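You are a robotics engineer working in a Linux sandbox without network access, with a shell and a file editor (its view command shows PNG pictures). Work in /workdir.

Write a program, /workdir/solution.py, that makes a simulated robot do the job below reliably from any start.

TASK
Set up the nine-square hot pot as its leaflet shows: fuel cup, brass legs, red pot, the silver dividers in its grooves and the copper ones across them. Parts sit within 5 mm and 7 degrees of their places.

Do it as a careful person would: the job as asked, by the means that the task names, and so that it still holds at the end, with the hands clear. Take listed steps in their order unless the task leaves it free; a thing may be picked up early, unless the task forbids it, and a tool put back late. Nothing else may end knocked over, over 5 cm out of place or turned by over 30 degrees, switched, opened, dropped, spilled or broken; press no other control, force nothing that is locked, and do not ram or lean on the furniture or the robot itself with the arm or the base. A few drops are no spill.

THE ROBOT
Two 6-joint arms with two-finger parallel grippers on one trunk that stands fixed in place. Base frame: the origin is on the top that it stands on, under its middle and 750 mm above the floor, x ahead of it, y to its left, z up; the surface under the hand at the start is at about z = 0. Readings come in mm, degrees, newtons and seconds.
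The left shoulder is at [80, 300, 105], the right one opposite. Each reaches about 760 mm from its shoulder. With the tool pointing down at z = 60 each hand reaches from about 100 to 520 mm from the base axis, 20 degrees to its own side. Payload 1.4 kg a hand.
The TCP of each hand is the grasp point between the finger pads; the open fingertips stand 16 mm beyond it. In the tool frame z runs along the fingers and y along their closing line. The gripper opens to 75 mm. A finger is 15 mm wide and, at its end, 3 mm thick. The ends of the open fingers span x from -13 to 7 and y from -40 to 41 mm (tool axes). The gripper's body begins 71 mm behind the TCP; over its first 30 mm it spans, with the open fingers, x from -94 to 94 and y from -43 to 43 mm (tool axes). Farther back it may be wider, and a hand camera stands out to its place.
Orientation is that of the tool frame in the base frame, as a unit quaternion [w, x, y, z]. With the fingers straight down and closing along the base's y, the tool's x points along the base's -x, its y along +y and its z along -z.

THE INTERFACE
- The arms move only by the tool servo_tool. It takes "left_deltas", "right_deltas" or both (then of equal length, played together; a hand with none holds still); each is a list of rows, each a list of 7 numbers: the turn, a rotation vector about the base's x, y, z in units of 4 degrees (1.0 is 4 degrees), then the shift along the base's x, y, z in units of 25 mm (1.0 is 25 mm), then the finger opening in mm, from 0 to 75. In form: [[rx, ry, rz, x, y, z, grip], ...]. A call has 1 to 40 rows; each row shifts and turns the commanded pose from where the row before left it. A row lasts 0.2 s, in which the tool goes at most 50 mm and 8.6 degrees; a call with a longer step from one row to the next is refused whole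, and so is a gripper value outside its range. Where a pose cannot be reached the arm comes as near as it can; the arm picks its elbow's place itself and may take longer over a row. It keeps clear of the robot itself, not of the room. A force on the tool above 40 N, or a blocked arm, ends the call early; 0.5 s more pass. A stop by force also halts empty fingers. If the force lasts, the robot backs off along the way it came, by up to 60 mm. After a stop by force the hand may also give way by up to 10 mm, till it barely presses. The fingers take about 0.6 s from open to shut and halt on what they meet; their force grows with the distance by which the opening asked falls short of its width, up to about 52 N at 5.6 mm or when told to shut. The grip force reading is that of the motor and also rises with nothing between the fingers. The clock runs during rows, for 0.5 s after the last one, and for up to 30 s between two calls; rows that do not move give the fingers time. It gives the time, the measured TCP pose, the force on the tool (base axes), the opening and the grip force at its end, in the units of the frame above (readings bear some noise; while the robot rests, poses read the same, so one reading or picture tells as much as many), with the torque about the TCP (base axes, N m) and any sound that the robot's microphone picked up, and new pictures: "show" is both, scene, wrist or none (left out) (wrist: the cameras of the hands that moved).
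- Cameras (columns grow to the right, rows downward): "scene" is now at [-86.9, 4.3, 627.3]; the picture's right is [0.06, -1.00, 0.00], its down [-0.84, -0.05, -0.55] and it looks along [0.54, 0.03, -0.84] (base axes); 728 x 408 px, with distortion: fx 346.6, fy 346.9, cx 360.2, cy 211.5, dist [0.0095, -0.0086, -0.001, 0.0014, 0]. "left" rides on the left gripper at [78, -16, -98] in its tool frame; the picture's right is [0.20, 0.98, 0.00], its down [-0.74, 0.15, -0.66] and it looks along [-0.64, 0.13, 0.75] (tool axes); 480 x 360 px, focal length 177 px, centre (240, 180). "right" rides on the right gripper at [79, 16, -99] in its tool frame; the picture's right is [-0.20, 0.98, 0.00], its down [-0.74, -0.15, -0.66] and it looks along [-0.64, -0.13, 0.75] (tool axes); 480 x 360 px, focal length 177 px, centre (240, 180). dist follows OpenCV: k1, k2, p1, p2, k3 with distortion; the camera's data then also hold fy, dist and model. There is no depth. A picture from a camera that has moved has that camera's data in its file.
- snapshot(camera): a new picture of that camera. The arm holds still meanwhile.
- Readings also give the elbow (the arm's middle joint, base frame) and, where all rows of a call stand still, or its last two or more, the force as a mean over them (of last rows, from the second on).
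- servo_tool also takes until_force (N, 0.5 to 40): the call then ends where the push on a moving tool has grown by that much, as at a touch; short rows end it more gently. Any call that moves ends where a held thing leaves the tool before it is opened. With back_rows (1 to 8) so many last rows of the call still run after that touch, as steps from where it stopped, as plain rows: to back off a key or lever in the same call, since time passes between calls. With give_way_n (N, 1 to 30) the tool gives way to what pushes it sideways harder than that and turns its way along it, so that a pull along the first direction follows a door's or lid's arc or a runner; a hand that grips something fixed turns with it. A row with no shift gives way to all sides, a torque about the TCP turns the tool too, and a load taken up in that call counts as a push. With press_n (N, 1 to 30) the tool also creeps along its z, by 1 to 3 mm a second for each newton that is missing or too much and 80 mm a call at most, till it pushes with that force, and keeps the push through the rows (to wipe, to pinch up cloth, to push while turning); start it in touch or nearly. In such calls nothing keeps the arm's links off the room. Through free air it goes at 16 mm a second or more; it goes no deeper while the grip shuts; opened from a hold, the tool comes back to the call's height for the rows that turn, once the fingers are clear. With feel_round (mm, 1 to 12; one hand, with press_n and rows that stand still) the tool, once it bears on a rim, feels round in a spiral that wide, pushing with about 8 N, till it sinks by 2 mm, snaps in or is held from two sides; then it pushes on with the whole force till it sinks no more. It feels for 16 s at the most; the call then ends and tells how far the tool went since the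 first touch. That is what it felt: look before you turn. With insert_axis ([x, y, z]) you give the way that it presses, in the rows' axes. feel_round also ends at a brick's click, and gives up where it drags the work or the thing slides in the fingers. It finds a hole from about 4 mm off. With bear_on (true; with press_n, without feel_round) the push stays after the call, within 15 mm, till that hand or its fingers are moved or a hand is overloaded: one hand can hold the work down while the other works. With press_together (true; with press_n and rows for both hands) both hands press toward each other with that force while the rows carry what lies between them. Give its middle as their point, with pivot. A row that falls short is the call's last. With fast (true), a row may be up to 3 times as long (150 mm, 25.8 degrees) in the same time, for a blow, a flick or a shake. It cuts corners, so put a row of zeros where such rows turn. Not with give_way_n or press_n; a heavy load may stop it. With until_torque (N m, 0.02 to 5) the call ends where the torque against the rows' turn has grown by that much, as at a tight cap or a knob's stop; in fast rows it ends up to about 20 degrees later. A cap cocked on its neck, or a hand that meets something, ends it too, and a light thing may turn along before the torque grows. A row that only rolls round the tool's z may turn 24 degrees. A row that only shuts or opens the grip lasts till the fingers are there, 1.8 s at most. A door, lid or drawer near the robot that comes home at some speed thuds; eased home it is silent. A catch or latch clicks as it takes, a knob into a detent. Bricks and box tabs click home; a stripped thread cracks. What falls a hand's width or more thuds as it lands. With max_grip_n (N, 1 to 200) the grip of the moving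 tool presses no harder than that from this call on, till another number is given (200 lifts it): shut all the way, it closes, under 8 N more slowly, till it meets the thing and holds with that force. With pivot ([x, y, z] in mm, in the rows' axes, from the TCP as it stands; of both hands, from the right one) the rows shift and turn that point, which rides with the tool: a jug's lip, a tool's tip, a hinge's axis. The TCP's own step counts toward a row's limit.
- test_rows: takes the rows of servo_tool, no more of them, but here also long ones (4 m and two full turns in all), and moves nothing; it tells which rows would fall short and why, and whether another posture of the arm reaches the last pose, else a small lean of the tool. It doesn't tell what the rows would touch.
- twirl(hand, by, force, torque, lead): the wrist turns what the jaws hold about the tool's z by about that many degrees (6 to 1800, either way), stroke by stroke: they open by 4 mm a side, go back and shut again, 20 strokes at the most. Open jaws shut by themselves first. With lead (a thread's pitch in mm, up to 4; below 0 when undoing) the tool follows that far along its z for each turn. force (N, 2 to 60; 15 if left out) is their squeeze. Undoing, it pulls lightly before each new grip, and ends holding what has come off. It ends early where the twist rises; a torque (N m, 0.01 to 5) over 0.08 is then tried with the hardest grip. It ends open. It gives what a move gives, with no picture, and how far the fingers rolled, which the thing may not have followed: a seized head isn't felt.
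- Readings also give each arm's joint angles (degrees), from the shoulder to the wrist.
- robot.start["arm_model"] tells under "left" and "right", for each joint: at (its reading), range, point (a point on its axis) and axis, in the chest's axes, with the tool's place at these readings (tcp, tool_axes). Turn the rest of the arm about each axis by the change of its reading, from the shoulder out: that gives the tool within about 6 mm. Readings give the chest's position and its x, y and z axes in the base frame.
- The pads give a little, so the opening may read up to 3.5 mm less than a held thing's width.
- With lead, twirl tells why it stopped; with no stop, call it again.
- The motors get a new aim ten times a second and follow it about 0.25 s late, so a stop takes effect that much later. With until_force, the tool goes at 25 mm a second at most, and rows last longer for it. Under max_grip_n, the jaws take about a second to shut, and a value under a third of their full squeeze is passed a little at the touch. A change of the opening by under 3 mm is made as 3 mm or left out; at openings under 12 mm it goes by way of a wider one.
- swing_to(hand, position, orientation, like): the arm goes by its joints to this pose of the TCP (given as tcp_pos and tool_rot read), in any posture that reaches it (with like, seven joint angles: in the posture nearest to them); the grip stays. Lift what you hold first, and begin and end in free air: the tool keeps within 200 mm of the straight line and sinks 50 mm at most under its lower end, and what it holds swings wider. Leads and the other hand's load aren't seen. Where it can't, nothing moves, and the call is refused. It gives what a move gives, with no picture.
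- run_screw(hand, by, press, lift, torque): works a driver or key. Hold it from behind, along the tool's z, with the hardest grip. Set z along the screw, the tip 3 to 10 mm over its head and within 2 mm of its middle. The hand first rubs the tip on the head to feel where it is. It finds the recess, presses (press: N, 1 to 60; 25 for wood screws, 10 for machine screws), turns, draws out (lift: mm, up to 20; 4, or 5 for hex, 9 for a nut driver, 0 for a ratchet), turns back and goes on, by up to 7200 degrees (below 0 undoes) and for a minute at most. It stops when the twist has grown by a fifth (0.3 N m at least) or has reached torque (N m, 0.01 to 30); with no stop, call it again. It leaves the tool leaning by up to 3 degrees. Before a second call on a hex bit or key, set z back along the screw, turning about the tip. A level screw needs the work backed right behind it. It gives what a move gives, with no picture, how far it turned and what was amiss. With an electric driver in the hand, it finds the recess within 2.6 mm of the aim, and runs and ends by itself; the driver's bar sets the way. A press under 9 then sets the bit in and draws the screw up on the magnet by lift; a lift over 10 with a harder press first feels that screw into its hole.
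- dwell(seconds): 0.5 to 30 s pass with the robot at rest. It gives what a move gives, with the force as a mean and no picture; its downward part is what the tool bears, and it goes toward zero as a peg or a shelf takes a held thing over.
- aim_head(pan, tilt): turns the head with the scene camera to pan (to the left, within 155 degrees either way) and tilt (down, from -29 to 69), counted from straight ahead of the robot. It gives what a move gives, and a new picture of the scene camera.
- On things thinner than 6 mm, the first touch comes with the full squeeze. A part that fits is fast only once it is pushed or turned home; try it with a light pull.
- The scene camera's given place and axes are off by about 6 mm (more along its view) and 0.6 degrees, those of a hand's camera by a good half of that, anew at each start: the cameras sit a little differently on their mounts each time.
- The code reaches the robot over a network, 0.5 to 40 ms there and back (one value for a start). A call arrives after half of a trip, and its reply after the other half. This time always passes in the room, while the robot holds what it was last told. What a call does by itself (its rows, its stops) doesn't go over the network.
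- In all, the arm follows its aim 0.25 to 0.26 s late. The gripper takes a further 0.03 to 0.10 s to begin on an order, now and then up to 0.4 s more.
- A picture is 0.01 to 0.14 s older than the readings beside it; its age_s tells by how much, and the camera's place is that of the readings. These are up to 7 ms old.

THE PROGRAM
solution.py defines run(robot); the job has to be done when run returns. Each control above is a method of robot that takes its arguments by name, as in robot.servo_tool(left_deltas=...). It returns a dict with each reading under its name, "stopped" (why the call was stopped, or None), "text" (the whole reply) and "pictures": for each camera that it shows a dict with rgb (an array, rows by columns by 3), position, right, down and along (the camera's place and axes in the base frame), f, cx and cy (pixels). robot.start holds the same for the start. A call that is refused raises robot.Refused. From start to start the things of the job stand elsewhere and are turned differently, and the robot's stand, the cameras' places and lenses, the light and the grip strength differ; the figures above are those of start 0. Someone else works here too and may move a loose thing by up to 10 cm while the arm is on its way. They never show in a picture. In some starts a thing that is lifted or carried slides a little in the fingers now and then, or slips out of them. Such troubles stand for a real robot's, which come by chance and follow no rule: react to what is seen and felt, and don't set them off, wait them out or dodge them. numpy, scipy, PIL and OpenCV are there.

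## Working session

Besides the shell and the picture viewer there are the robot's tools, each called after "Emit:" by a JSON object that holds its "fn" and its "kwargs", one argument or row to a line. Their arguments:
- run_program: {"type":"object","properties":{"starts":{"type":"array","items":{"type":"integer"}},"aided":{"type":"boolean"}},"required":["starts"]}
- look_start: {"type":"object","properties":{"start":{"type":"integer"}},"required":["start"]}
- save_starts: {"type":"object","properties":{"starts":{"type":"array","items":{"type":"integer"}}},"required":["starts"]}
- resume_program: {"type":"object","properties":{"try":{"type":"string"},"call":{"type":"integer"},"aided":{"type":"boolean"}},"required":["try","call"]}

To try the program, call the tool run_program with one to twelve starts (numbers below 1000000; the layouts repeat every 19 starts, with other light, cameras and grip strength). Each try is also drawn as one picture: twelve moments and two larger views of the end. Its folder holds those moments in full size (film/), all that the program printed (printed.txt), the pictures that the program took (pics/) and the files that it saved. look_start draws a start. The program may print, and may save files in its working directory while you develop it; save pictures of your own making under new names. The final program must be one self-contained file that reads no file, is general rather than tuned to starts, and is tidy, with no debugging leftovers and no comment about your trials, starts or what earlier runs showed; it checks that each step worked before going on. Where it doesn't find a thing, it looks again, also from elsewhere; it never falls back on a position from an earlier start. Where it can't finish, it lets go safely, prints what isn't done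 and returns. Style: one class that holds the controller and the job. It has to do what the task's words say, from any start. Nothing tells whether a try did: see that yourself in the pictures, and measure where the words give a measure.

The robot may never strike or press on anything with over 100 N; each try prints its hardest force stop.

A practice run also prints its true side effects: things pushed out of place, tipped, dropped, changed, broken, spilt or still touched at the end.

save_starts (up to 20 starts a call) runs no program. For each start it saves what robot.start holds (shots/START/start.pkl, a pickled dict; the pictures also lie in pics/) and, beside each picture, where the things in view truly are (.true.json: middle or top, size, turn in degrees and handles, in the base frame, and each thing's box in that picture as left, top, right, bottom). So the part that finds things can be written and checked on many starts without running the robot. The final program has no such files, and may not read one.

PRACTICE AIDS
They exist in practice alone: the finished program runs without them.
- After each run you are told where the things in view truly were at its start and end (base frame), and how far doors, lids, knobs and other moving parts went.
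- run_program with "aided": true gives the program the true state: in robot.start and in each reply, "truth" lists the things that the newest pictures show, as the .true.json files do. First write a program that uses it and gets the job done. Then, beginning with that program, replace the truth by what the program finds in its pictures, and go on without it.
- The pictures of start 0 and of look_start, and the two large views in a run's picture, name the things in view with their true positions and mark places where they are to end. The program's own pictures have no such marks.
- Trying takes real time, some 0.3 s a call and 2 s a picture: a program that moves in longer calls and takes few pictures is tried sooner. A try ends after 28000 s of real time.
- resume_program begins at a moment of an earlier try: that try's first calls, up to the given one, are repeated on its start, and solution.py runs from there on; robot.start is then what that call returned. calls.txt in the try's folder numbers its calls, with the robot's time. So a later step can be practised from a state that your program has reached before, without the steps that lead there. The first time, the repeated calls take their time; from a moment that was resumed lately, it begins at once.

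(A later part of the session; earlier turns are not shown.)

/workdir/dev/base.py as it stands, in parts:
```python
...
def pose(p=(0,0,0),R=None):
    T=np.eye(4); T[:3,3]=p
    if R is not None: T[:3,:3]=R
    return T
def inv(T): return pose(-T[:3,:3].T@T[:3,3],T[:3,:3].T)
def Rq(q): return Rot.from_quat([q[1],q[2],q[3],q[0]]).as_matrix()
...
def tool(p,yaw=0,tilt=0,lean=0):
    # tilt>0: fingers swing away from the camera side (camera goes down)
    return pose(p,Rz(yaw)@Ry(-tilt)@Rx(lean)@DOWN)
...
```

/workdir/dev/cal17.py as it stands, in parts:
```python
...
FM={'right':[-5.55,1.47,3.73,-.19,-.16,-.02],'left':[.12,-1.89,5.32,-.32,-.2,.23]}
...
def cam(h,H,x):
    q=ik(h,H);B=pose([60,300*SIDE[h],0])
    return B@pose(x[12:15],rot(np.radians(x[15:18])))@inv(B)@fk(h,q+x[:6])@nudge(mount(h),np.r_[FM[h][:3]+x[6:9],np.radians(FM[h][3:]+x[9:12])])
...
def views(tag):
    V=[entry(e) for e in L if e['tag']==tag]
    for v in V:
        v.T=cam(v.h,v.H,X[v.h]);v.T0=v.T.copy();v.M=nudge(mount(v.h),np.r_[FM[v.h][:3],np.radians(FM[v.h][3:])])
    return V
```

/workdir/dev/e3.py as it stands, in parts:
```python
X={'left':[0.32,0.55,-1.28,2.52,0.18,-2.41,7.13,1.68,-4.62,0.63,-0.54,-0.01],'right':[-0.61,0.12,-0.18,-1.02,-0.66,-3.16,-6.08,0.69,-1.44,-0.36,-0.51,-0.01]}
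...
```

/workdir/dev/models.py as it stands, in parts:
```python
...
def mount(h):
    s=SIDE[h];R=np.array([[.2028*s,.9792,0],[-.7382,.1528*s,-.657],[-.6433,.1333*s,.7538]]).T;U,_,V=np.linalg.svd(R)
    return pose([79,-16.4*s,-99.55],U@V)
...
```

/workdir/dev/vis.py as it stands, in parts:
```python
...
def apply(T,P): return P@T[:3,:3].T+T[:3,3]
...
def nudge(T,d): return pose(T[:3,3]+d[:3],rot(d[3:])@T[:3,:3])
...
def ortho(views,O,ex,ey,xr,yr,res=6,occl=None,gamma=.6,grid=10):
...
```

```bash
cd /workdir; cat dev/vis.py; cat dev/models.py; cat dev/cal17.py; cat dev/lay.py; cat dev/t11.py
```

```text
from base import *
from types import SimpleNamespace as NS
from scipy.spatial import ConvexHull
from scipy.ndimage import gaussian_filter1d
np.set_printoptions(precision=2,suppress=True,linewidth=170)
def apply(T,P): return P@T[:3,:3].T+T[:3,3]
def circle(r,z,n=48,a0=0):
    a=np.linspace(0,2*np.pi,n+1)+a0;r=r*(1+(np.pi/n)**2/3)
    return np.c_[r*np.cos(a),r*np.sin(a),np.full(n+1,z)]
def hull(P):
    E=ConvexHull(P).equations
    return E[np.unique(np.round(E,3),axis=0,return_index=True)[1]]
def shape(lines,solids,counts=None,piece=9.):
    segs=[(a,b) for L in lines for a,b in zip(np.asarray(L,float)[:-1],np.asarray(L,float)[1:])]
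    lid=[i for i,L in enumerate(lines) for _ in range(len(L)-1)]
    if counts is None: counts=[max(1,int(round(np.linalg.norm(b-a)/piece))) for a,b in segs]
    E=np.array([[a+(b-a)*i/n,a+(b-a)*(i+1)/n] for (a,b),n in zip(segs,counts) for i in range(n)]).reshape(-1,2,3)
    return NS(edges=E,counts=counts,solids=[hull(np.asarray(s,float)) for s in solids],line=np.repeat(lid,counts))
def view(pic):
    T=pose(pic['position'],np.array([pic['right'],pic['down'],pic['along']]).T)
    U,_,V=np.linalg.svd(T[:3,:3]);T[:3,:3]=U@V
    rgb=pic['rgb']
    return NS(T=T,f=np.array([pic['f'],pic.get('fy',pic['f'])]),c=np.array([pic['cx'],pic['cy']])-(0.5 if 'dist' not in pic else 0.5),dist=np.array(pic.get('dist',np.zeros(5))),rgb=rgb,img=np.sqrt(rgb.astype('f4')+6))
def project(v,P):
    x=P[...,0]/np.maximum(P[...,2],1);y=P[...,1]/np.maximum(P[...,2],1)
    k1,k2,p1,p2,_=v.dist
    r=np.minimum(x*x+y*y,3);k=1+k1*r+k2*r*r
    return np.stack([x*k+2*p1*x*y+p2*(r+2*x*x),y*k+2*p2*x*y+p1*(r+2*y*y)],-1)*v.f+v.c
def blocked(P,C,solids,shrink=0.3):
    out=np.zeros(len(P),bool)
    for E in solids:
        a=P@E[:,:3].T+E[:,3]+shrink;b=E[:,:3]@C+E[:,3]+shrink
        t=a/np.where(np.abs(a-b)<1e-9,1e-9,a-b)
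        lo=np.where(a>0,np.where(b>0,2,t),0).max(1);hi=np.where((b>0)&(a<=0),t,1).min(1)
        out|=lo<hi
    return out
def visible(v,C,sh,T,others):
    E=sh.edges;P=np.concatenate([E[:,0]*.8+E[:,1]*.2,E[:,0]*.2+E[:,1]*.8]);W=apply(T,P)
    Q=apply(inv(C),W);u=project(v,Q);H,Wd=v.img.shape[:2]
    ok=(Q[:,2]>20)&(u[:,0]>3)&(u[:,1]>3)&(u[:,0]<Wd-4)&(u[:,1]<H-4)
    for s,S,k in [(sh,T,0.3)]+others:
        I=inv(S);ok[ok]=~blocked(apply(I,W[ok]),apply(I,C[:3,3]),s.solids,k)
    return ok[:len(E)]&ok[len(E):]
def profiles(v,U,R):
    d=U[:,1]-U[:,0];L=np.linalg.norm(d,axis=1);t=d/L[:,None];n=np.c_[-t[:,1],t[:,0]]
    s=np.linspace(-.4,.4,7);o=np.arange(-R-1,R+1.01,.5)
    G=(U.mean(1)[:,None,None]+d[:,None,None]*s[None,:,None,None]+n[:,None,None]*o[None,None,:,None]).astype('f4').reshape(len(U),-1,2)
    I=cv2.remap(v.img,G,None,cv2.INTER_CUBIC,borderMode=cv2.BORDER_REPLICATE).reshape(len(U),7,len(o),3).mean(1)
    g=np.linalg.norm(I[:,2:]-I[:,:-2],axis=2)
    return n,L,o[1:-1],g
def peaks(o,g,thr):
    a,b,c=g[:,:-2],g[:,1:-1],g[:,2:]
    m=(b>a)&(b>=c)&(b>thr)
    x=o[1:-1]+.25*(a-c)/np.minimum(a-2*b+c,-1e-6)
    return np.where(m,x,1e3),np.where(m,b,0)
def nudge(T,d): return pose(T[:3,3]+d[:3],rot(d[3:])@T[:3,:3])
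def box(x0,x1,y0,y1,z0,z1): return np.array([[x,y,z] for x in(x0,x1) for y in(y0,y1) for z in(z0,z1)],float)
def gripper(w):
    S=[box(-88,6,-48,48,-105,-68),box(-76,-12,-32,32,-200,-100)]
    for s in(1,-1):
        y=lambda a:s*(w/2+a)
        S.append(np.array([[x,y(a),z] for x,a,z in[(5,0,17),(5,3,17),(-8,0,17),(-8,3,17),(7,0,-72),(7,30,-72),(7,30,-55),(-88,0,-72),(-88,30,-72),(-60,0,-40)]]))
    return shape([],S)
def draw(v,C,items,scale=3,crop=None,gamma=.6,pts=None):
    im=(255*(v.rgb/255.)**gamma).astype('uint8');im=cv2.resize(im,None,fx=scale,fy=scale,interpolation=cv2.INTER_CUBIC)
    ov=im.copy()
    for sh,T,ok in items:
        U=project(v,apply(inv(C)@T,sh.edges[ok]))
        for a,b in U:
            a,b=a*.85+b*.15,a*.15+b*.85
            cv2.line(ov,tuple(int(x) for x in ((a+.5)*scale-.5)*8),tuple(int(x) for x in ((b+.5)*scale-.5)*8),(0,255,0),1,cv2.LINE_AA,3)
    im=cv2.addWeighted(im,.3,ov,.7,0)
    if crop: im=im[crop[1]*scale:crop[3]*scale,crop[0]*scale:crop[2]*scale]
    return im
def tile(ims,out,cols):
    w=max(m.shape[1] for m in ims);h=max(m.shape[0] for m in ims)
    W=np.zeros((h*((len(ims)+cols-1)//cols),w*cols,3),'uint8')
    for i,m in enumerate(ims): W[(i//cols)*h:(i//cols)*h+m.shape[0],(i%cols)*w:(i%cols)*w+m.shape[1]]=m
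    cv2.imwrite(out,W[...,::-1])
def state_pose(st,h): return fk(h,np.delete(st[h+'_joint angles'],2))
def entry(e):
    v=view(e['pic']);v.e=e;v.h=e['cam'];v.T0=v.T.copy()
    if v.h!='scene':
        v.H=pose(e['state'][v.h+'_tcp_pos'],Rq(e['state'][v.h+'_tool_rot']));v.M=inv(v.H)@v.T
        v.grip=gripper(e['state'][v.h+'_gripper_width'])
    return v
def occ(v): return [(v.grip,v.T@inv(v.M),-2.)] if v.h!='scene' else []
def coarse(v,sh,T,sig=(6,6,6,.05,.05,.05),thr=.25):
    rng=np.random.default_rng(0);sig=np.array(sig)
    for R,sm,k in((26,2.5,1),(12,1.5,.4),(6,.8,.15)):
        ok=visible(v,v.T,sh,T,occ(v));E=apply(T,sh.edges[ok]);U=project(v,apply(inv(v.T),E))
        keep=np.linalg.norm(U[:,1]-U[:,0],axis=1)>2;E=E[keep];U=U[keep]
        n,L,o,g=profiles(v,U,R);r=gaussian_filter1d(g/(g+.8),sm*2,axis=1)*np.minimum(L/8,1)[:,None]
        M=E.mean(1);u0=project(v,apply(inv(v.T),M))
        # parameters: shift and turn of the camera about the object
        def mv(d):
            c=M.mean(0);return pose(c+d[:3])@pose((0,0,0),rot(d[3:]))@pose(-c)@v.T
        def mv2(d): return nudge(v.T,d)
        f=mv2 if k==1 else mv
        s=sig*k if k==1 else np.array([12,12,12,.08,.08,.08])*k
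        J=np.stack([((project(v,apply(inv(f(np.eye(6)[i]*s[i]*.01)),M))-u0)*n).sum(1)*100 for i in range(6)],1)
        mu=np.zeros(6);Cv=np.eye(6)
        for it in range(8):
            X=rng.multivariate_normal(mu,Cv,1500);idx=np.clip(np.round((X@J.T-o[0])*2).astype(int),0,len(o)-1)
            sc=r[np.arange(len(r)),idx].sum(1)-.15*(X**2).sum(1);B=X[np.argsort(-sc)[:60]];mu=B.mean(0);Cv=np.cov(B.T)*1.5
        v.T=f(mu*s)
def bundle(views,build,par,free,T,iters=6,sig0=1.5,thr=.2,camfree=True,verbose=True,campri=(8,8,8,.1,.1,.1),parpri=5.):
    par=dict(par);sh=build(par);counts=sh.counts;par0=dict(par)
    for it in range(iters):
        sg=max(.45,sig0*.7**it);sh=build(par,counts)
        dE=[(build({**par,k:par[k]+.01},counts,False).edges-sh.edges)/.01 for k in free]
        N=len(free)+6*len(views);H=np.zeros((N,N));b=np.zeros(N);stat=[];allr=[];alll=[]
        for vi,v in enumerate(views):
            ok=visible(v,v.T,sh,T,occ(v));I=inv(v.T)@T;U=project(v,apply(I,sh.edges))
            ok&=np.linalg.norm(U[:,1]-U[:,0],axis=1)>2;v.ok=ok
            n,L,o,g=profiles(v,U[ok],4);x,st=peaks(o,g,thr)
            w=st/(st+.5)*np.exp(-.5*(x/sg/1.5)**2);k=w.argmax(1);i=np.arange(len(k));r=x[i,k];w=w[i,k]*np.minimum(L/8,1);r[w<1e-6]=0
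            M=sh.edges[ok].mean(1);u0=project(v,apply(I,M))
            J=np.zeros((len(M),N))
            for j,d in enumerate(dE): J[:,j]=((project(v,apply(I,M+.01*d[ok].mean(1)))-u0)*n).sum(1)/.01
            j0=len(free)+6*vi
            for j in range(6): J[:,j0+j]=((project(v,apply(inv(nudge(v.T,np.eye(6)[j]*1e-4))@T,M))-u0)*n).sum(1)/1e-4
            H+=J.T@(J*w[:,None])/.16;b+=J.T@(w*r)/.16
            pr=1/np.array(campri if camfree else [1e-5]*6)**2;H[j0:j0+6,j0:j0+6]+=np.diag(pr);b[j0:j0+6]-=pr*np.r_[v.T[:3,3]-v.T0[:3,3],rotvec(v.T[:3,:3]@v.T0[:3,:3].T)]
            stat.append((int(ok.sum()),round(float((w>.15).mean()),2),round(float(np.sqrt((w*r*r).sum()/w.sum())),2)))
        for j,k in enumerate(free): H[j,j]+=1/parpri**2;b[j]-=(par[k]-par0[k])/parpri**2
        d=np.linalg.solve(H,b)
        for j,k in enumerate(free): par[k]+=d[j]
        for vi,v in enumerate(views): v.T=nudge(v.T,d[len(free)+6*vi:][:6])
    sd=np.sqrt(np.diag(np.linalg.inv(H)))
    if verbose: print(stat);print(' '.join(f'{k}={par[k]:.2f}({sd[j]:.2f})' for j,k in enumerate(free)))
    return par
def ortho(views,O,ex,ey,xr,yr,res=6,occl=None,gamma=.6,grid=10):
    xs=np.arange(xr[0],xr[1],1/res);ys=np.arange(yr[1],yr[0],-1/res);X,Y=np.meshgrid(xs,ys)
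    P=np.array(O)+X[...,None]*np.array(ex)+Y[...,None]*np.array(ey);acc=[]
    for v in views:
        u=project(v,apply(inv(v.T),P)).astype('f4')
        im=cv2.remap((255*(v.rgb/255.)**gamma).astype('f4'),u,None,cv2.INTER_CUBIC,borderMode=cv2.BORDER_CONSTANT,borderValue=(np.nan,)*3);acc.append(im)
    im=np.nan_to_num(np.nanmedian(acc,0)).clip(0,255).astype('uint8')
    for x in range(int(np.ceil(xr[0]/grid))*grid,int(xr[1]),grid):
        cv2.putText(im,str(x),(int((x-xr[0])*res)-8,12),0,.35,(255,255,0))
        for y in range(int(np.ceil(yr[0]/grid))*grid,int(yr[1]),grid):
            cv2.circle(im,(int((x-xr[0])*res),int((yr[1]-y)*res)),1,(255,0,255),-1)
    for y in range(int(np.ceil(yr[0]/grid))*grid,int(yr[1]),grid): cv2.putText(im,str(y),(0,int((yr[1]-y)*res)+4),0,.35,(255,255,0))
    return im
def tomo(views,Ts,segf,ar,br,res=10,use=None):
    """segf(a,b)->(...,k,2,3) pieces for grids a,b"""
    A,B=np.meshgrid(np.arange(ar[0],ar[1],1/res*2),np.arange(br[1],br[0],-1/res*2));E0=segf(A,B)
    acc=np.zeros(A.shape);cnt=np.zeros(A.shape)+1e-6
    for v in views:
        im=cv2.resize(v.img,None,fx=3,fy=3,interpolation=cv2.INTER_CUBIC)
        gx=cv2.Sobel(im,cv2.CV_32F,1,0,ksize=3)*3/8;gy=cv2.Sobel(im,cv2.CV_32F,0,1,ksize=3)*3/8
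        for T in Ts:
          for k in range(E0.shape[2]):
            E=apply(inv(v.T)@T,E0[:,:,k]);c=apply(T,E0[E0.shape[0]//2,E0.shape[1]//2,k].mean(0))
            if any(blocked(apply(inv(S),c[None]),apply(inv(S),v.T[:3,3]),s.solids,q)[0] for s,S,q in occ(v)): continue
            if use is not None and not use(v,T,c): continue
            U=project(v,E);d=U[:,:,1]-U[:,:,0];L=np.linalg.norm(d,axis=-1);n=np.stack([-d[...,1],d[...,0]],-1)/L[...,None]
            m=U.mean(2);ok=(m[...,0]>3)&(m[...,1]>3)&(m[...,0]<v.img.shape[1]-4)&(m[...,1]<v.img.shape[0]-4)&(E[...,0,2]>20)
            if not ok.all(): continue
            g=0
            for s in np.linspace(-.5,.5,7):
                u=((m+s*d+.5)*3-.5).astype('f4');g=g+cv2.remap(gx,u,None,cv2.INTER_LINEAR)*n[...,:1]+cv2.remap(gy,u,None,cv2.INTER_LINEAR)*n[...,1:]
            g=np.linalg.norm(g/7,axis=-1);w=min(1,L.mean()/8)*(200/E[...,2].mean())**2;acc+=w*g/(g+.6);cnt+=w
    S=acc/cnt
    from scipy.ndimage import maximum_filter
    pk=np.argwhere((S==maximum_filter(S,7))&(S>S.min()+.45*(S.max()-S.min())))
    print(sorted([(round(float(A[i,j]),1),round(float(B[i,j]),1),round(float(S[i,j]),2)) for i,j in pk],key=lambda x:-x[2])[:12])
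    im=cv2.applyColorMap((255*((S-S.min())/(S.max()-S.min()))**1.5).astype('uint8'),cv2.COLORMAP_INFERNO)[...,::-1].copy()
    im=cv2.resize(im,None,fx=2,fy=2)
    for x in range(int(np.ceil(ar[0]/5))*5,int(ar[1]),5):
        cv2.putText(im,str(x),(int((x-ar[0])*res)-8,12),0,.35,(0,255,255))
        for y in range(int(np.ceil(br[0]/5))*5,int(br[1]),5): cv2.circle(im,(int((x-ar[0])*res),int((br[1]-y)*res)),1,(0,255,255),-1)
    for y in range(int(np.ceil(br[0]/5))*5,int(br[1]),5): cv2.putText(im,str(y),(0,int((br[1]-y)*res)+4),0,.35,(0,255,255))
    return im
def along(axis,spans):
    def f(A,B):
        o=[]
        for a,b in spans:
            e=[]
            for t in(a,b):
                c=[A,B];c.insert(axis,np.full(A.shape,float(t)));e.append(np.stack(c,-1))
            o.append(np.stack(e,-2))
        return np.stack(o,2)
    return f
def rings(angs,da=8):
    def f(A,B): return np.stack([np.stack([np.stack([A*np.cos(np.radians(t)),A*np.sin(np.radians(t)),B],-1) for t in(a-da/2,a+da/2)],-2) for a in angs],2)
    return f
from vis import *
PL=dict(R=103,t=12,ro=34.3,ri=31.3,rh=21,rf=28.8,rl=18,s0=51,s1=96,sw=9,sh=27,iw=5.9,e0=54,e1=93,mw=3.9,m0=56,m1=91,mh=24)
def rect(x0,x1,w,z): return np.array([[x0,-w,z],[x1,-w,z],[x1,w,z],[x0,w,z],[x0,-w,z]],float)
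def plate(p,counts=None,solid=True):
    p=NS(**p);L=[circle(p.R,p.t,64),circle(p.R,0,64),circle(p.ro,p.t,24),circle(p.ro,p.rh,24),circle(p.ri,p.rh,24),circle(p.rf,p.t,24),circle(p.rf,p.rl,24)];S=[np.r_[circle(p.R,0,24),circle(p.R,p.t,24)]]
    C=[circle(p.ro,p.t,12),circle(p.ro,p.rh,12),circle(p.ri,p.rh,12),circle(p.rf,p.t,12),circle(p.rf,p.rl,12)]
    S+=[np.concatenate([c[i:i+2] for c in C]) for i in range(12)]
    for k in range(4):
        Q=Rz(45+90*k).T
        top,foot,mouth,neck,low=[r@Q for r in(rect(p.s0,p.s1,p.sw,p.sh),rect(p.s0,p.s1,p.sw,p.t),rect(p.e0,p.e1,p.iw,p.sh),rect(p.m0,p.m1,p.mw,p.mh),rect(p.m0,p.m1,p.mw,p.t))]
        L+=[top,foot,mouth,neck]+[[top[i],foot[i]] for i in range(4)]
        S+=[np.r_[top[i:i+2],foot[i:i+2],mouth[i:i+2],low[i:i+2],neck[i:i+2]] for i in range(4)]
    return shape(L,S if solid else [],counts)
PO=dict(ro=100.5,ri=96.5,h=64,rb=100,rf=94,f=4,hx=132,hw=22,hz=62,hw0=28)
def pot(p,counts=None,solid=True):
    p=NS(**p);L=[circle(p.ro,p.h,64),circle(p.ri,p.h,64),circle(p.rb,0,64),circle(p.rf,p.f,64)];S=[]
    C=[circle(p.ro,p.h,32),circle(p.ri,p.h,32),circle(p.rb,0,32),circle(p.rf,0,32)]
    S+=[np.concatenate([c[i:i+2] for c in C]) for i in range(32)]+[np.r_[circle(p.rf,0,24),circle(p.rf,p.f,24)]]
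    for s in(1,-1):
        L+=[np.array([[98,p.hw0,p.hz],[p.hx,p.hw,p.hz],[p.hx,-p.hw,p.hz],[98,-p.hw0,p.hz]])*[s,1,1]]
    return shape(L,S if solid else [],counts)
def mount(h):
    s=SIDE[h];R=np.array([[.2028*s,.9792,0],[-.7382,.1528*s,-.657],[-.6433,.1333*s,.7538]]).T;U,_,V=np.linalg.svd(R)
    return pose([79,-16.4*s,-99.55],U@V)
def slab(outline,parts,t,T=np.eye(4)):
    o=np.array(outline,float);f=lambda o,y:apply(T,np.c_[o[:,0],np.full(len(o),y),o[:,1]])
    c=np.r_[o,o[:1]];a,b=f(c,-t/2),f(c,t/2)
    return [a,b]+[[a[i],b[i]] for i in range(len(o))],[np.r_[f(np.array(p,float),-t/2),f(np.array(p,float),t/2)] for p in parts]
LG=dict(lf=17,lz=16,lz2=16,li=-31,ls=77,lh=29,lt=34,lo=39,lk=62,lw=7,ltop=92)
def leg_parts(p,T=np.eye(4)):
    o=[(-p.lf,0),(p.lf,0),(p.lf,p.lz),(p.lo,p.lk),(p.lo,p.ltop),(p.lt,p.ltop),(p.lh,p.ls),(p.li,p.ls),(-p.lf,p.lz2)]
    return slab(o,[[o[0],o[1],o[2],o[8]],[o[2],o[3],(p.lo,p.ls),o[7],o[8]],[(p.lo,p.ls),o[4],o[5],o[6]]],p.lw,T)
DV=dict(dl=88,dh=52,dc=2,dcz=4,sx=33,sw=2.1,sv=4.5,sz=5,sd=26,dt=3)
def div_parts(p,up,T=np.eye(4)):
    f=(lambda z:z) if up else (lambda z:p.dh-z)
    o=[(-p.dl,0),(p.dl,0),(p.dl,p.dh-p.dcz),(p.dl-p.dc,p.dh)]
    for x in(p.sx,-p.sx): o+=[(x+p.sv,p.dh),(x+p.sw,p.dh-p.sz),(x+p.sw,p.sd),(x-p.sw,p.sd),(x-p.sw,p.dh-p.sz),(x-p.sv,p.dh)]
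    o+=[(-p.dl+p.dc,p.dh),(-p.dl,p.dh-p.dcz)]
    parts=[[o[0],o[1],(p.dl,p.sd),(-p.dl,p.sd)],[(p.dl,p.sd-1),o[2],o[3],o[4],o[5],(p.sx+p.sw,p.sd-1)],[(p.sx-p.sw,p.sd-1),o[8],o[9],o[10],o[11],(-p.sx+p.sw,p.sd-1)],[(-p.sx-p.sw,p.sd-1),o[14],o[15],o[16],o[17],(-p.dl,p.sd-1)]]
    return slab([(x,f(z)) for x,z in o],[[(x,f(z)) for x,z in q] for q in parts],p.dt,T)
RK=dict(rx=95,ry0=-114,ry1=114,rh=22,rb=8,g=2.2,gl=4.2,c=2,cz=3,wx=92,wy0=-111,wy1=111,y0=-94,y1=-59,y2=-24,y3=11,y4=51,y5=94,x0=0,x1=0,x2=0,x3=0,x4=-50,x5=42,x6=-50,x7=42,**LG,**DV)
def rack(p,counts=None,solid=True):
    q=p;p=NS(**p);L=[];S=[]
    ys=[q[f'y{i}'] for i in range(6)];gs=[p.g]*4+[p.gl]*2
    R=lambda x,a,b,z:np.array([[-x,a,z],[x,a,z],[x,b,z],[-x,b,z],[-x,a,z]],float)
    L+=[R(p.rx,p.ry0,p.ry1,0),R(p.rx,p.ry0,p.ry1,p.rb)];S+=[np.r_[L[0],L[1]]]
    for i in range(7):
        a=p.wy0 if i==0 else ys[i-1]+gs[i-1];b=p.wy1 if i==6 else ys[i]-gs[i]
        top=R(p.wx,a+p.c*(i>0),b-p.c*(i<6),p.rh);mid=R(p.wx,a,b,p.rh-p.cz);low=R(p.wx,a,b,p.rb)
        L+=[top];S+=[np.r_[top,mid,low]]
        if i>0:L+=[mid[:2]]
        if i<6:L+=[mid[2:4]]
    for i in range(4):
        l,s=div_parts(p,i<2,pose([q[f'x{i}'],ys[i],8]));L+=l;S+=s
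    for i in range(4):
        l,s=leg_parts(p,pose([q[f'x{i+4}'],ys[4+i//2],8]));L+=l;S+=s
    return shape(L,S if solid else [],counts)
from models import *
from scipy.optimize import least_squares
D=pickle.load(open('/workdir/dev/plateposes.pkl','rb'))
FM={'right':[-5.55,1.47,3.73,-.19,-.16,-.02],'left':[.12,-1.89,5.32,-.32,-.2,.23]}
sig=np.r_[[2]*6,[.5]*3,[.1]*3,[3]*3,[.3]*3]
def cam(h,H,x):
    q=ik(h,H);B=pose([60,300*SIDE[h],0])
    return B@pose(x[12:15],rot(np.radians(x[15:18])))@inv(B)@fk(h,q+x[:6])@nudge(mount(h),np.r_[FM[h][:3]+x[6:9],np.radians(FM[h][3:]+x[9:12])])
X={}
for h in SIDE:
    def res(x):
        o=[]
        for hh,st,C,M,H in D:
            if hh==h: T=cam(h,H,x*sig);o.append(np.r_[C[:3,3]-T[:3,3],np.degrees(rotvec(C[:3,:3]@T[:3,:3].T))])
        return np.array(o)
    s=least_squares(lambda x:np.r_[(res(x)/[.5,.5,.5,.12,.12,.12]).ravel(),x],np.zeros(18));X[h]=s.x*sig
    if __name__=='__main__': print(h,res(s.x).std(0),X[h])
L=pickle.load(open('/workdir/runs/004_start17/log.pkl','rb'))
def views(tag):
    V=[entry(e) for e in L if e['tag']==tag]
    for v in V:
        v.T=cam(v.h,v.H,X[v.h]);v.T0=v.T.copy();v.M=nudge(mount(v.h),np.r_[FM[v.h][:3],np.radians(FM[v.h][3:])])
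    return V
from vis import *
import json
def layout(s):
    seen={}
    for c in ['scene','left','right']:
        for t in json.load(open(f'/workdir/shots/{s}/pics/000_{c}.true.json'))['things']: seen[(t['name'],tuple(t['centre']))]=t
    g=lambda n:[t for (k,_),t in seen.items() if n in k]
    f=lambda t:pose([*t['centre'][:2],0],Rz(t['yaw']))
    d=g('silver divider')+g('copper divider');yaw=d[0]['yaw'];c=np.mean([t['centre'] for t in d],0)
    rack=pose([c[0],c[1],0],Rz(yaw))@pose([0,41.5,0])
    return dict(plate=f(g('stove plate')[0]),pot=f(g('red hot pot')[0]),cup=f(g('fuel cup')[0]),rack=rack)
import cal17
from cal17 import *
cal17.L=pickle.load(open('/workdir/runs/005_start17/log.pkl','rb'))
ims=[]
def Hh(v,h):
    st=v.e['state'];H=pose(st[h+'_tcp_pos'],Rq(st[h+'_tool_rot']));return cam(h,H,X[h])@inv(nudge(mount(h),np.r_[FM[h][:3],np.radians(FM[h][3:])]))
v=views('showleg')[0];S=Hh(v,'right')@inv(tool([0,0,58],180,20));ims.append(ortho([v],apply(S,np.array([0,-3.5,0])),S[:3,0],S[:3,2],(-45,50),(-10,100),5,gamma=.7))
v=views('showdiv')[0];S=Hh(v,'right')@inv(tool([0,0,36],180,20));ims.append(ortho([v],apply(S,np.array([0,-1.5,0])),S[:3,0],S[:3,2],(-100,100),(-10,100),5,gamma=.7))
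tile(ims,'a.png',2);ims=[]
for v in (views('showdiv')[0],views('showdiv')[1]):
    S=Hh(v,'right');ims.append(ortho([v],apply(S,np.array([0,10.,0])),S[:3,0],-S[:3,2],(-130,120),(-30,170),3,gamma=.5,grid=20))
tile(ims,'b.png',2)
a,b=cv2.imread('a.png'),cv2.imread('b.png');tile([np.c_[a[:,:475].transpose(2,0,1),a[:,1000:].transpose(2,0,1)].transpose(1,2,0)[...,::-1],b[...,::-1]],'a.png',1)
```

```bash
cd /workdir/dev; cat > t12.py <<'EOF'
import cal17
from cal17 import *
L5=pickle.load(open('/workdir/runs/005_start17/log.pkl','rb'))
print([(e['tag'],e['cam']) for e in L5])
cal17.L=[e for e in L5 if e['cam']!='scene']
ims=[]
def Hh(v,h):
    st=v.e['state'];H=pose(st[h+'_tcp_pos'],Rq(st[h+'_tool_rot']));return cam(h,H,X[h])@inv(nudge(mount(h),np.r_[FM[h][:3],np.radians(FM[h][3:])]))
v=[v for v in views('showleg') if v.h=='left'][0];S=Hh(v,'right')@inv(tool([0,0,58],180,20));ims.append(ortho([v],apply(S,np.array([0,-3.5,0])),S[:3,0],S[:3,2],(-45,50),(-10,100),6,gamma=.7))
v=[v for v in views('showdiv') if v.h=='left'][0];S=Hh(v,'right')@inv(tool([0,0,36],180,20));ims.append(ortho([v],apply(S,np.array([0,-1.5,0])),S[:3,0],S[:3,2],(-100,100),(-10,100),6,gamma=.7))
W=np.concatenate(ims,1);cv2.imwrite('a.png',W[...,::-1])
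EOF
python t12.py; cat e3.py; cat t7.py; cat t10.py; cat fake.py
```

```text
[('pre', 'right'), ('at', 'right'), ('held', 'right'), ('held', 'right'), ('held', 'right'), ('showleg', 'left'), ('showleg', 'left'), ('showleg', 'scene'), ('above', 'right'), ('above', 'left'), ('above', 'scene'), ('in', 'right'), ('out', 'right'), ('at', 'right'), ('held', 'right'), ('held', 'right'), ('showdiv', 'left'), ('showdiv', 'left'), ('showdiv', 'scene'), ('potat', 'left'), ('potheld', 'left'), ('potheld', 'left'), ('potheld', 'left'), ('potheld', 'scene'), ('potheld', 'left')]
X={'left':[0.32,0.55,-1.28,2.52,0.18,-2.41,7.13,1.68,-4.62,0.63,-0.54,-0.01],'right':[-0.61,0.12,-0.18,-1.02,-0.66,-3.16,-6.08,0.69,-1.44,-0.36,-0.51,-0.01]}
def rd(h,T):
    x=np.array(X[h]);B=pose([60,300*SIDE[h],0]);B=B@pose(x[6:9],rot(np.radians(x[9:])))@inv(B)
    return fk(h,ik(h,inv(B)@T)-x[:6])
def up(T,z): return pose([0,0,z])@T
def run(robot):
    A=Arm(robot)
    def exact(h,T,n=2):
        for i in range(n):
            M=A.meas(h);A.play(h,[pose(A.cmd[h][:3,3]+T[:3,3]-M[:3,3],T[:3,:3]@M[:3,:3].T@A.cmd[h][:3,:3])]);
            print('   exact',np.round(A.meas(h)[:3,3]-T[:3,3],1),np.round(np.degrees(rotvec(A.meas(h)[:3,:3]@T[:3,:3].T)),1))
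    RK=pose([294.3,-236,0],Rz(-91.6));PL=pose([239,41,0],Rz(-17));PO=pose([320,291,0],Rz(-2))
    h='right'
    A.joint('left',tool([250,200,200],-50,30))
    # leg
    G=tool([0,0,58],180,20);L=RK@pose([42,94.5,8])
    A.joint(h,rd(h,up(L@G,65)),g=25);A.snap(h,'pre');A.line(h,rd(h,L@G),step=15);A.rep(h,'at leg');exact(h,rd(h,L@G));A.snap(h,'at')
    A.play(h,[],0,rest=5);A.rep(h,'shut');A.snap(h,'held');A.line(h,rd(h,up(L@G,60)),step=10);A.rep(h,'lifted');A.snap(h,'held')
    A.joint(h,rd(h,tool([300,-60,150],0,20)));A.snap(h,'held')
    A.joint('left',tool([285,30,150],-90,55));A.snap('left','showleg');A.joint('left',tool([330,20,130],-100,50));A.snap('left','showleg');A.snap('scene','showleg')
    A.joint('left',tool([230,200,160],-50,30))
    S=PL@pose(R=Rz(225))@pose([73.5,0,12])
    A.joint(h,rd(h,up(S@G,60)));A.line(h,rd(h,up(S@G,22)));A.rep(h,'above');exact(h,rd(h,up(S@G,22)),3);A.snap(h,'above');A.snap('left','above');A.snap('scene','above')
    for i in range(8):
        A.line(h,up(A.cmd[h],-4),step=2);A.rep(h,'down');
    A.snap(h,'in');A.line(h,up(A.cmd[h],8));A.play(h,[],25,rest=4);A.line(h,rd(h,up(S@G,70)));A.snap(h,'out')
    # copper
    G=tool([0,0,36],180,20);L=RK@pose([0,11,8])
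    A.joint(h,rd(h,up(L@G,110)),g=20);A.line(h,rd(h,L@G),step=15);A.rep(h,'at div');exact(h,rd(h,L@G));A.snap(h,'at')
    A.play(h,[],0,rest=5);A.rep(h,'shut');A.line(h,rd(h,up(L@G,120)),step=10);A.rep(h,'lifted');A.snap(h,'held')
    A.joint(h,rd(h,tool([320,-60,150],0,20)));A.snap(h,'held')
    A.joint('left',tool([285,30,170],-90,55));A.snap('left','showdiv');A.joint('left',tool([340,20,150],-100,50));A.snap('left','showdiv');A.snap('scene','showdiv')
    # pot
    h='left';G=tool([0,98,42],0,10)
    A.joint(h,rd(h,up(PO@G,100)),g=25);A.line(h,rd(h,PO@G),step=15);A.rep(h,'at pot');exact(h,rd(h,PO@G));A.snap(h,'potat')
    A.play(h,[],0,rest=5);A.rep(h,'shut');A.snap(h,'potheld')
    for i in range(4): A.line(h,up(A.cmd[h],10),step=5);A.rep(h,'up')
    A.snap(h,'potheld');A.line(h,up(A.cmd[h],60),step=10);A.rep(h,'up');A.snap(h,'potheld');A.snap('scene','potheld')
    A.play(h,[],rest=20);A.rep(h,'wait');A.snap(h,'potheld')
    pickle.dump(A.log,open('log.pkl','wb'))
from models import *
L=pickle.load(open('/workdir/runs/004_start17/log.pkl','rb'))
G=[]
for h,idx in(('right',range(5)),('left',range(5,10))):
    G.append([(view(L[i]['pic']),h,L[i]['state'][h+'_gripper_width']) for i in idx])
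for s in range(19):
    d=pickle.load(open(f'../shots/{s}/start.pkl','rb'))
    for h in SIDE: G.append([(view(d['pictures'][h]),h,d[h+'_gripper_width'])])
# vertices in finger frame: x, outward, z
P=dict(ti=[6,0,13],to=[6,1.6,13],k1=[6.5,5,-7],k2=[7.5,22,-53],bo=[7,25.5,-65],bi=[7.5,4.5,-66],ki=[7,4,-57],r0=[0,0,9],r1=[-40,3,-45],bo2=[7,23.5,-71.5],bi2=[7.5,4.3,-68],k22=[8,20,-53],t0=[6,0,13])
names=list(P);X=np.array([P[k] for k in names],float)
EA=[('to','k1'),('k1','k2'),('k2','bo'),('bo','bi'),('ki','ti'),('ti','r0'),('r0','r1')]
EB=[('to','k1'),('k1','k2'),('k2','bo2'),('ki','ti'),('ti','r0'),('r0','r1')]
def edges(X,h,w,cn=None):
    lines=[]
    for s,E in((1,EA),(-1,EB)):
        for a,b in E:
            if a in('r0','ti') and b in('r0','r1') and w<30: 
                lines.append(None);continue
            f=lambda k:(X[names.index(k)]+[0,w/2,0])*[1,-s*SIDE[h],1]
            lines.append([f(a),f(b)])
    return shape([l for l in lines if l is not None],[],cn,piece=6)
import vis
vis.occ=lambda v:[]
Ms=[]
for g in G:
    v,h,w=g[0];v.T=mount(h);v.h=h
    sh=edges(X,h,w);E=sh.edges;U=project(v,apply(inv(v.T),E));n,Ln,o,gg=profiles(v,U,14);r=gaussian_filter1d(gg/(gg+1.5),2,axis=1)*np.minimum(Ln/8,1)[:,None]
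    M=E.mean(1);u0=project(v,apply(inv(v.T),M));J=np.stack([((project(v,apply(inv(nudge(v.T,np.eye(6)[i]*.01)),M))-u0)*n).sum(1)*100 for i in range(3)],1)
    D=np.stack(np.meshgrid(*[np.arange(-8,8.1,.5)]*3),-1).reshape(-1,3)
    sc=r[np.arange(len(r)),np.clip(np.round((D@J.T-o[0])*2).astype(int),0,len(o)-1)].sum(1)-.02*(D**2).sum(1)
    Ms.append(nudge(v.T,np.r_[D[sc.argmax()],0,0,0]))
X0=X.copy()
for it in range(12):
    sg=max(.5,2*.75**it);N=X.size+6*len(G);H=np.zeros((N,N));b=np.zeros(N);st=[]
    for gi,g in enumerate(G):
        j0=X.size+6*gi;C=Ms[gi]
        for v,h,w in g:
            sh=edges(X,h,w);U=project(v,apply(inv(C),sh.edges));n,Ln,o,gg=profiles(v,U,4);x,s_=peaks(o,gg,.2)
            ww=s_/(s_+.5)*np.exp(-.5*(x/sg/1.5)**2);k=ww.argmax(1);i=np.arange(len(k));r=x[i,k];ww=ww[i,k]*np.minimum(Ln/8,1);r[ww<1e-6]=0
            M=sh.edges.mean(1);u0=project(v,apply(inv(C),M));J=np.zeros((len(M),N))
            for j in range(X.size):
                Y=X.copy();Y.flat[j]+=.01;J[:,j]=((project(v,apply(inv(C),edges(Y,h,w,sh.counts).edges.mean(1)))-u0)*n).sum(1)/.01
            for j in range(6): J[:,j0+j]=((project(v,apply(inv(nudge(C,np.eye(6)[j]*1e-4)),M))-u0)*n).sum(1)/1e-4
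            H+=J.T@(J*ww[:,None])/.25;b+=J.T@(ww*r)/.25;st.append((round(float((ww>.1).mean()),2),round(float(np.sqrt((ww*r*r).sum()/ww.sum())),2)))
        pr=1/np.array([2.5]*3+[.005]*3)**2;H[j0:j0+6,j0:j0+6]+=np.diag(pr);M0=mount(h);b[j0:j0+6]-=pr*np.r_[C[:3,3]-M0[:3,3],rotvec(C[:3,:3]@M0[:3,:3].T)]
    H[:X.size,:X.size]+=np.eye(X.size)/9;b[:X.size]-=(X-X0).ravel()/9
    H[:X.size,:X.size]+=np.eye(X.size)*2
    d=np.linalg.solve(H,b);X+=d[:X.size].reshape(-1,3)
    Ms=[nudge(C,d[X.size+6*i:][:6]) for i,C in enumerate(Ms)]
print(st)
print({k:np.round(x,2).tolist() for k,x in zip(names,X)})
D=np.array([np.r_[C[:3,3]-mount(g[0][1])[:3,3],np.degrees(rotvec(C[:3,:3]@mount(g[0][1])[:3,:3].T))] for C,g in zip(Ms,G)])
print(D[:8],D[36:38],D[2::2].mean(0),D[3::2].mean(0),D.std(0),sep='\n')
ims=[]
for gi,k in((0,0),(0,2),(1,0),(1,3),(4,0),(7,0)):
    v,h,w=G[gi][k];sh=edges(X,h,w);ims.append(draw(v,Ms[gi],[(sh,np.eye(4),np.ones(len(sh.edges),bool))],2,(80,135,410,300),.5))
tile(ims,'a.png',2)
from lay import *
def up(T,z): return pose([0,0,z])@T
def mg(h,T):
    q=ik(h,T)
    if q is None: return -99
    return min((q-LIM[:,0]).min(),(LIM[:,1]-q).min(),q[2]-25)
def rng(l): 
    return ','.join(f'{"h" if f==0 else "i"}{min(t for g,t in l if g==f)}..{max(t for g,t in l if g==f)}' for f in(0,180) if any(g==f for g,t in l)) or '-'
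for s in range(19):
    Y=layout(s);yaw=np.degrees(np.arctan2(Y['plate'][1,0],Y['plate'][0,0]));y0=(yaw+45)%90-45
    P=pose(Y['plate'][:3,3],Rz(y0));o=[]
    for k in range(4):
        S=P@pose(R=Rz(45+90*k))@pose([73.5,0,12]);ok=[]
        for flip in(0,180):
            for t in range(-65,66,5):
                G=tool([0,0,58],flip,t)
                if min(mg('right',S@G),mg('right',up(S@G,22)))<3: continue
                if any(min(mg('right',Y['rack']@pose([x,y,8])@G),mg('right',up(Y['rack']@pose([x,y,8])@G,25)))>3 for x in(-50,42) for y in(51,94)): ok.append((flip,t))
        o.append(rng(ok))
    d=[]
    for k,ys in((0,(-94,-59)),(1,(-24,11))):
        for sy in(33,-33):
            ok=[]
            for flip in(0,180):
              for t in range(-65,56,5):
                for end in(0,180):
                    G=tool([0,0,36],flip,t);S=P@pose([0,0,88+6],Rz(90*k))@pose([0,sy,0],Rz(end))
                    if min(mg('right',S@G),mg('right',up(S@G,64)))>3 and any(min(mg('right',Y['rack']@pose([0,y,8])@G),mg('right',up(Y['rack']@pose([0,y,8])@G,25)))>3 for y in ys): ok.append((0,t))
            ts=sorted({t for _,t in ok});d.append(f"[{max([t for t in ts if t<=0],default='-')},{min([t for t in ts if t>=0],default='-')}]")
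    print(s,P[:2,3],round(y0),' | '.join(o),'  D',*d)
import sys,pickle,json,importlib.util,numpy as np
sys.path.insert(0,'/workdir/dev')
import base as b
class R:
    def __init__(s,n):
        s.start=pickle.load(open(f'/workdir/shots/{n}/start.pkl','rb'))
        s.start['truth']=json.load(open(f'/workdir/shots/{n}/pics/000_scene.true.json'))['things']
        s.T={h:b.pose(s.start[h+'_tcp_pos'],b.Rq(s.start[h+'_tool_rot'])) for h in b.SIDE};s.n=0
    def servo_tool(s,left_deltas=None,right_deltas=None,**k):
        d=dict(s.start)
        for h,rows in(('left',left_deltas),('right',right_deltas)):
            for r in rows or []:
                s.T[h]=b.pose(s.T[h][:3,3]+25*np.array(r[3:6]),b.rot(np.radians(4*np.array(r[:3])))@s.T[h][:3,:3])
            d[h+'_tcp_pos']=s.T[h][:3,3];q=b.Rot.from_matrix(s.T[h][:3,:3]).as_quat();d[h+'_tool_rot']=q[[3,0,1,2]]
        return d
    def snapshot(s,camera): s.n+=1; return s.start
sp=importlib.util.spec_from_file_location('sol','/workdir/solution.py');m=importlib.util.module_from_spec(sp);sp.loader.exec_module(m)
import os;os.chdir('/tmp')
r=R(int(sys.argv[1]));m.run(r);print(r.n,'pictures')
```

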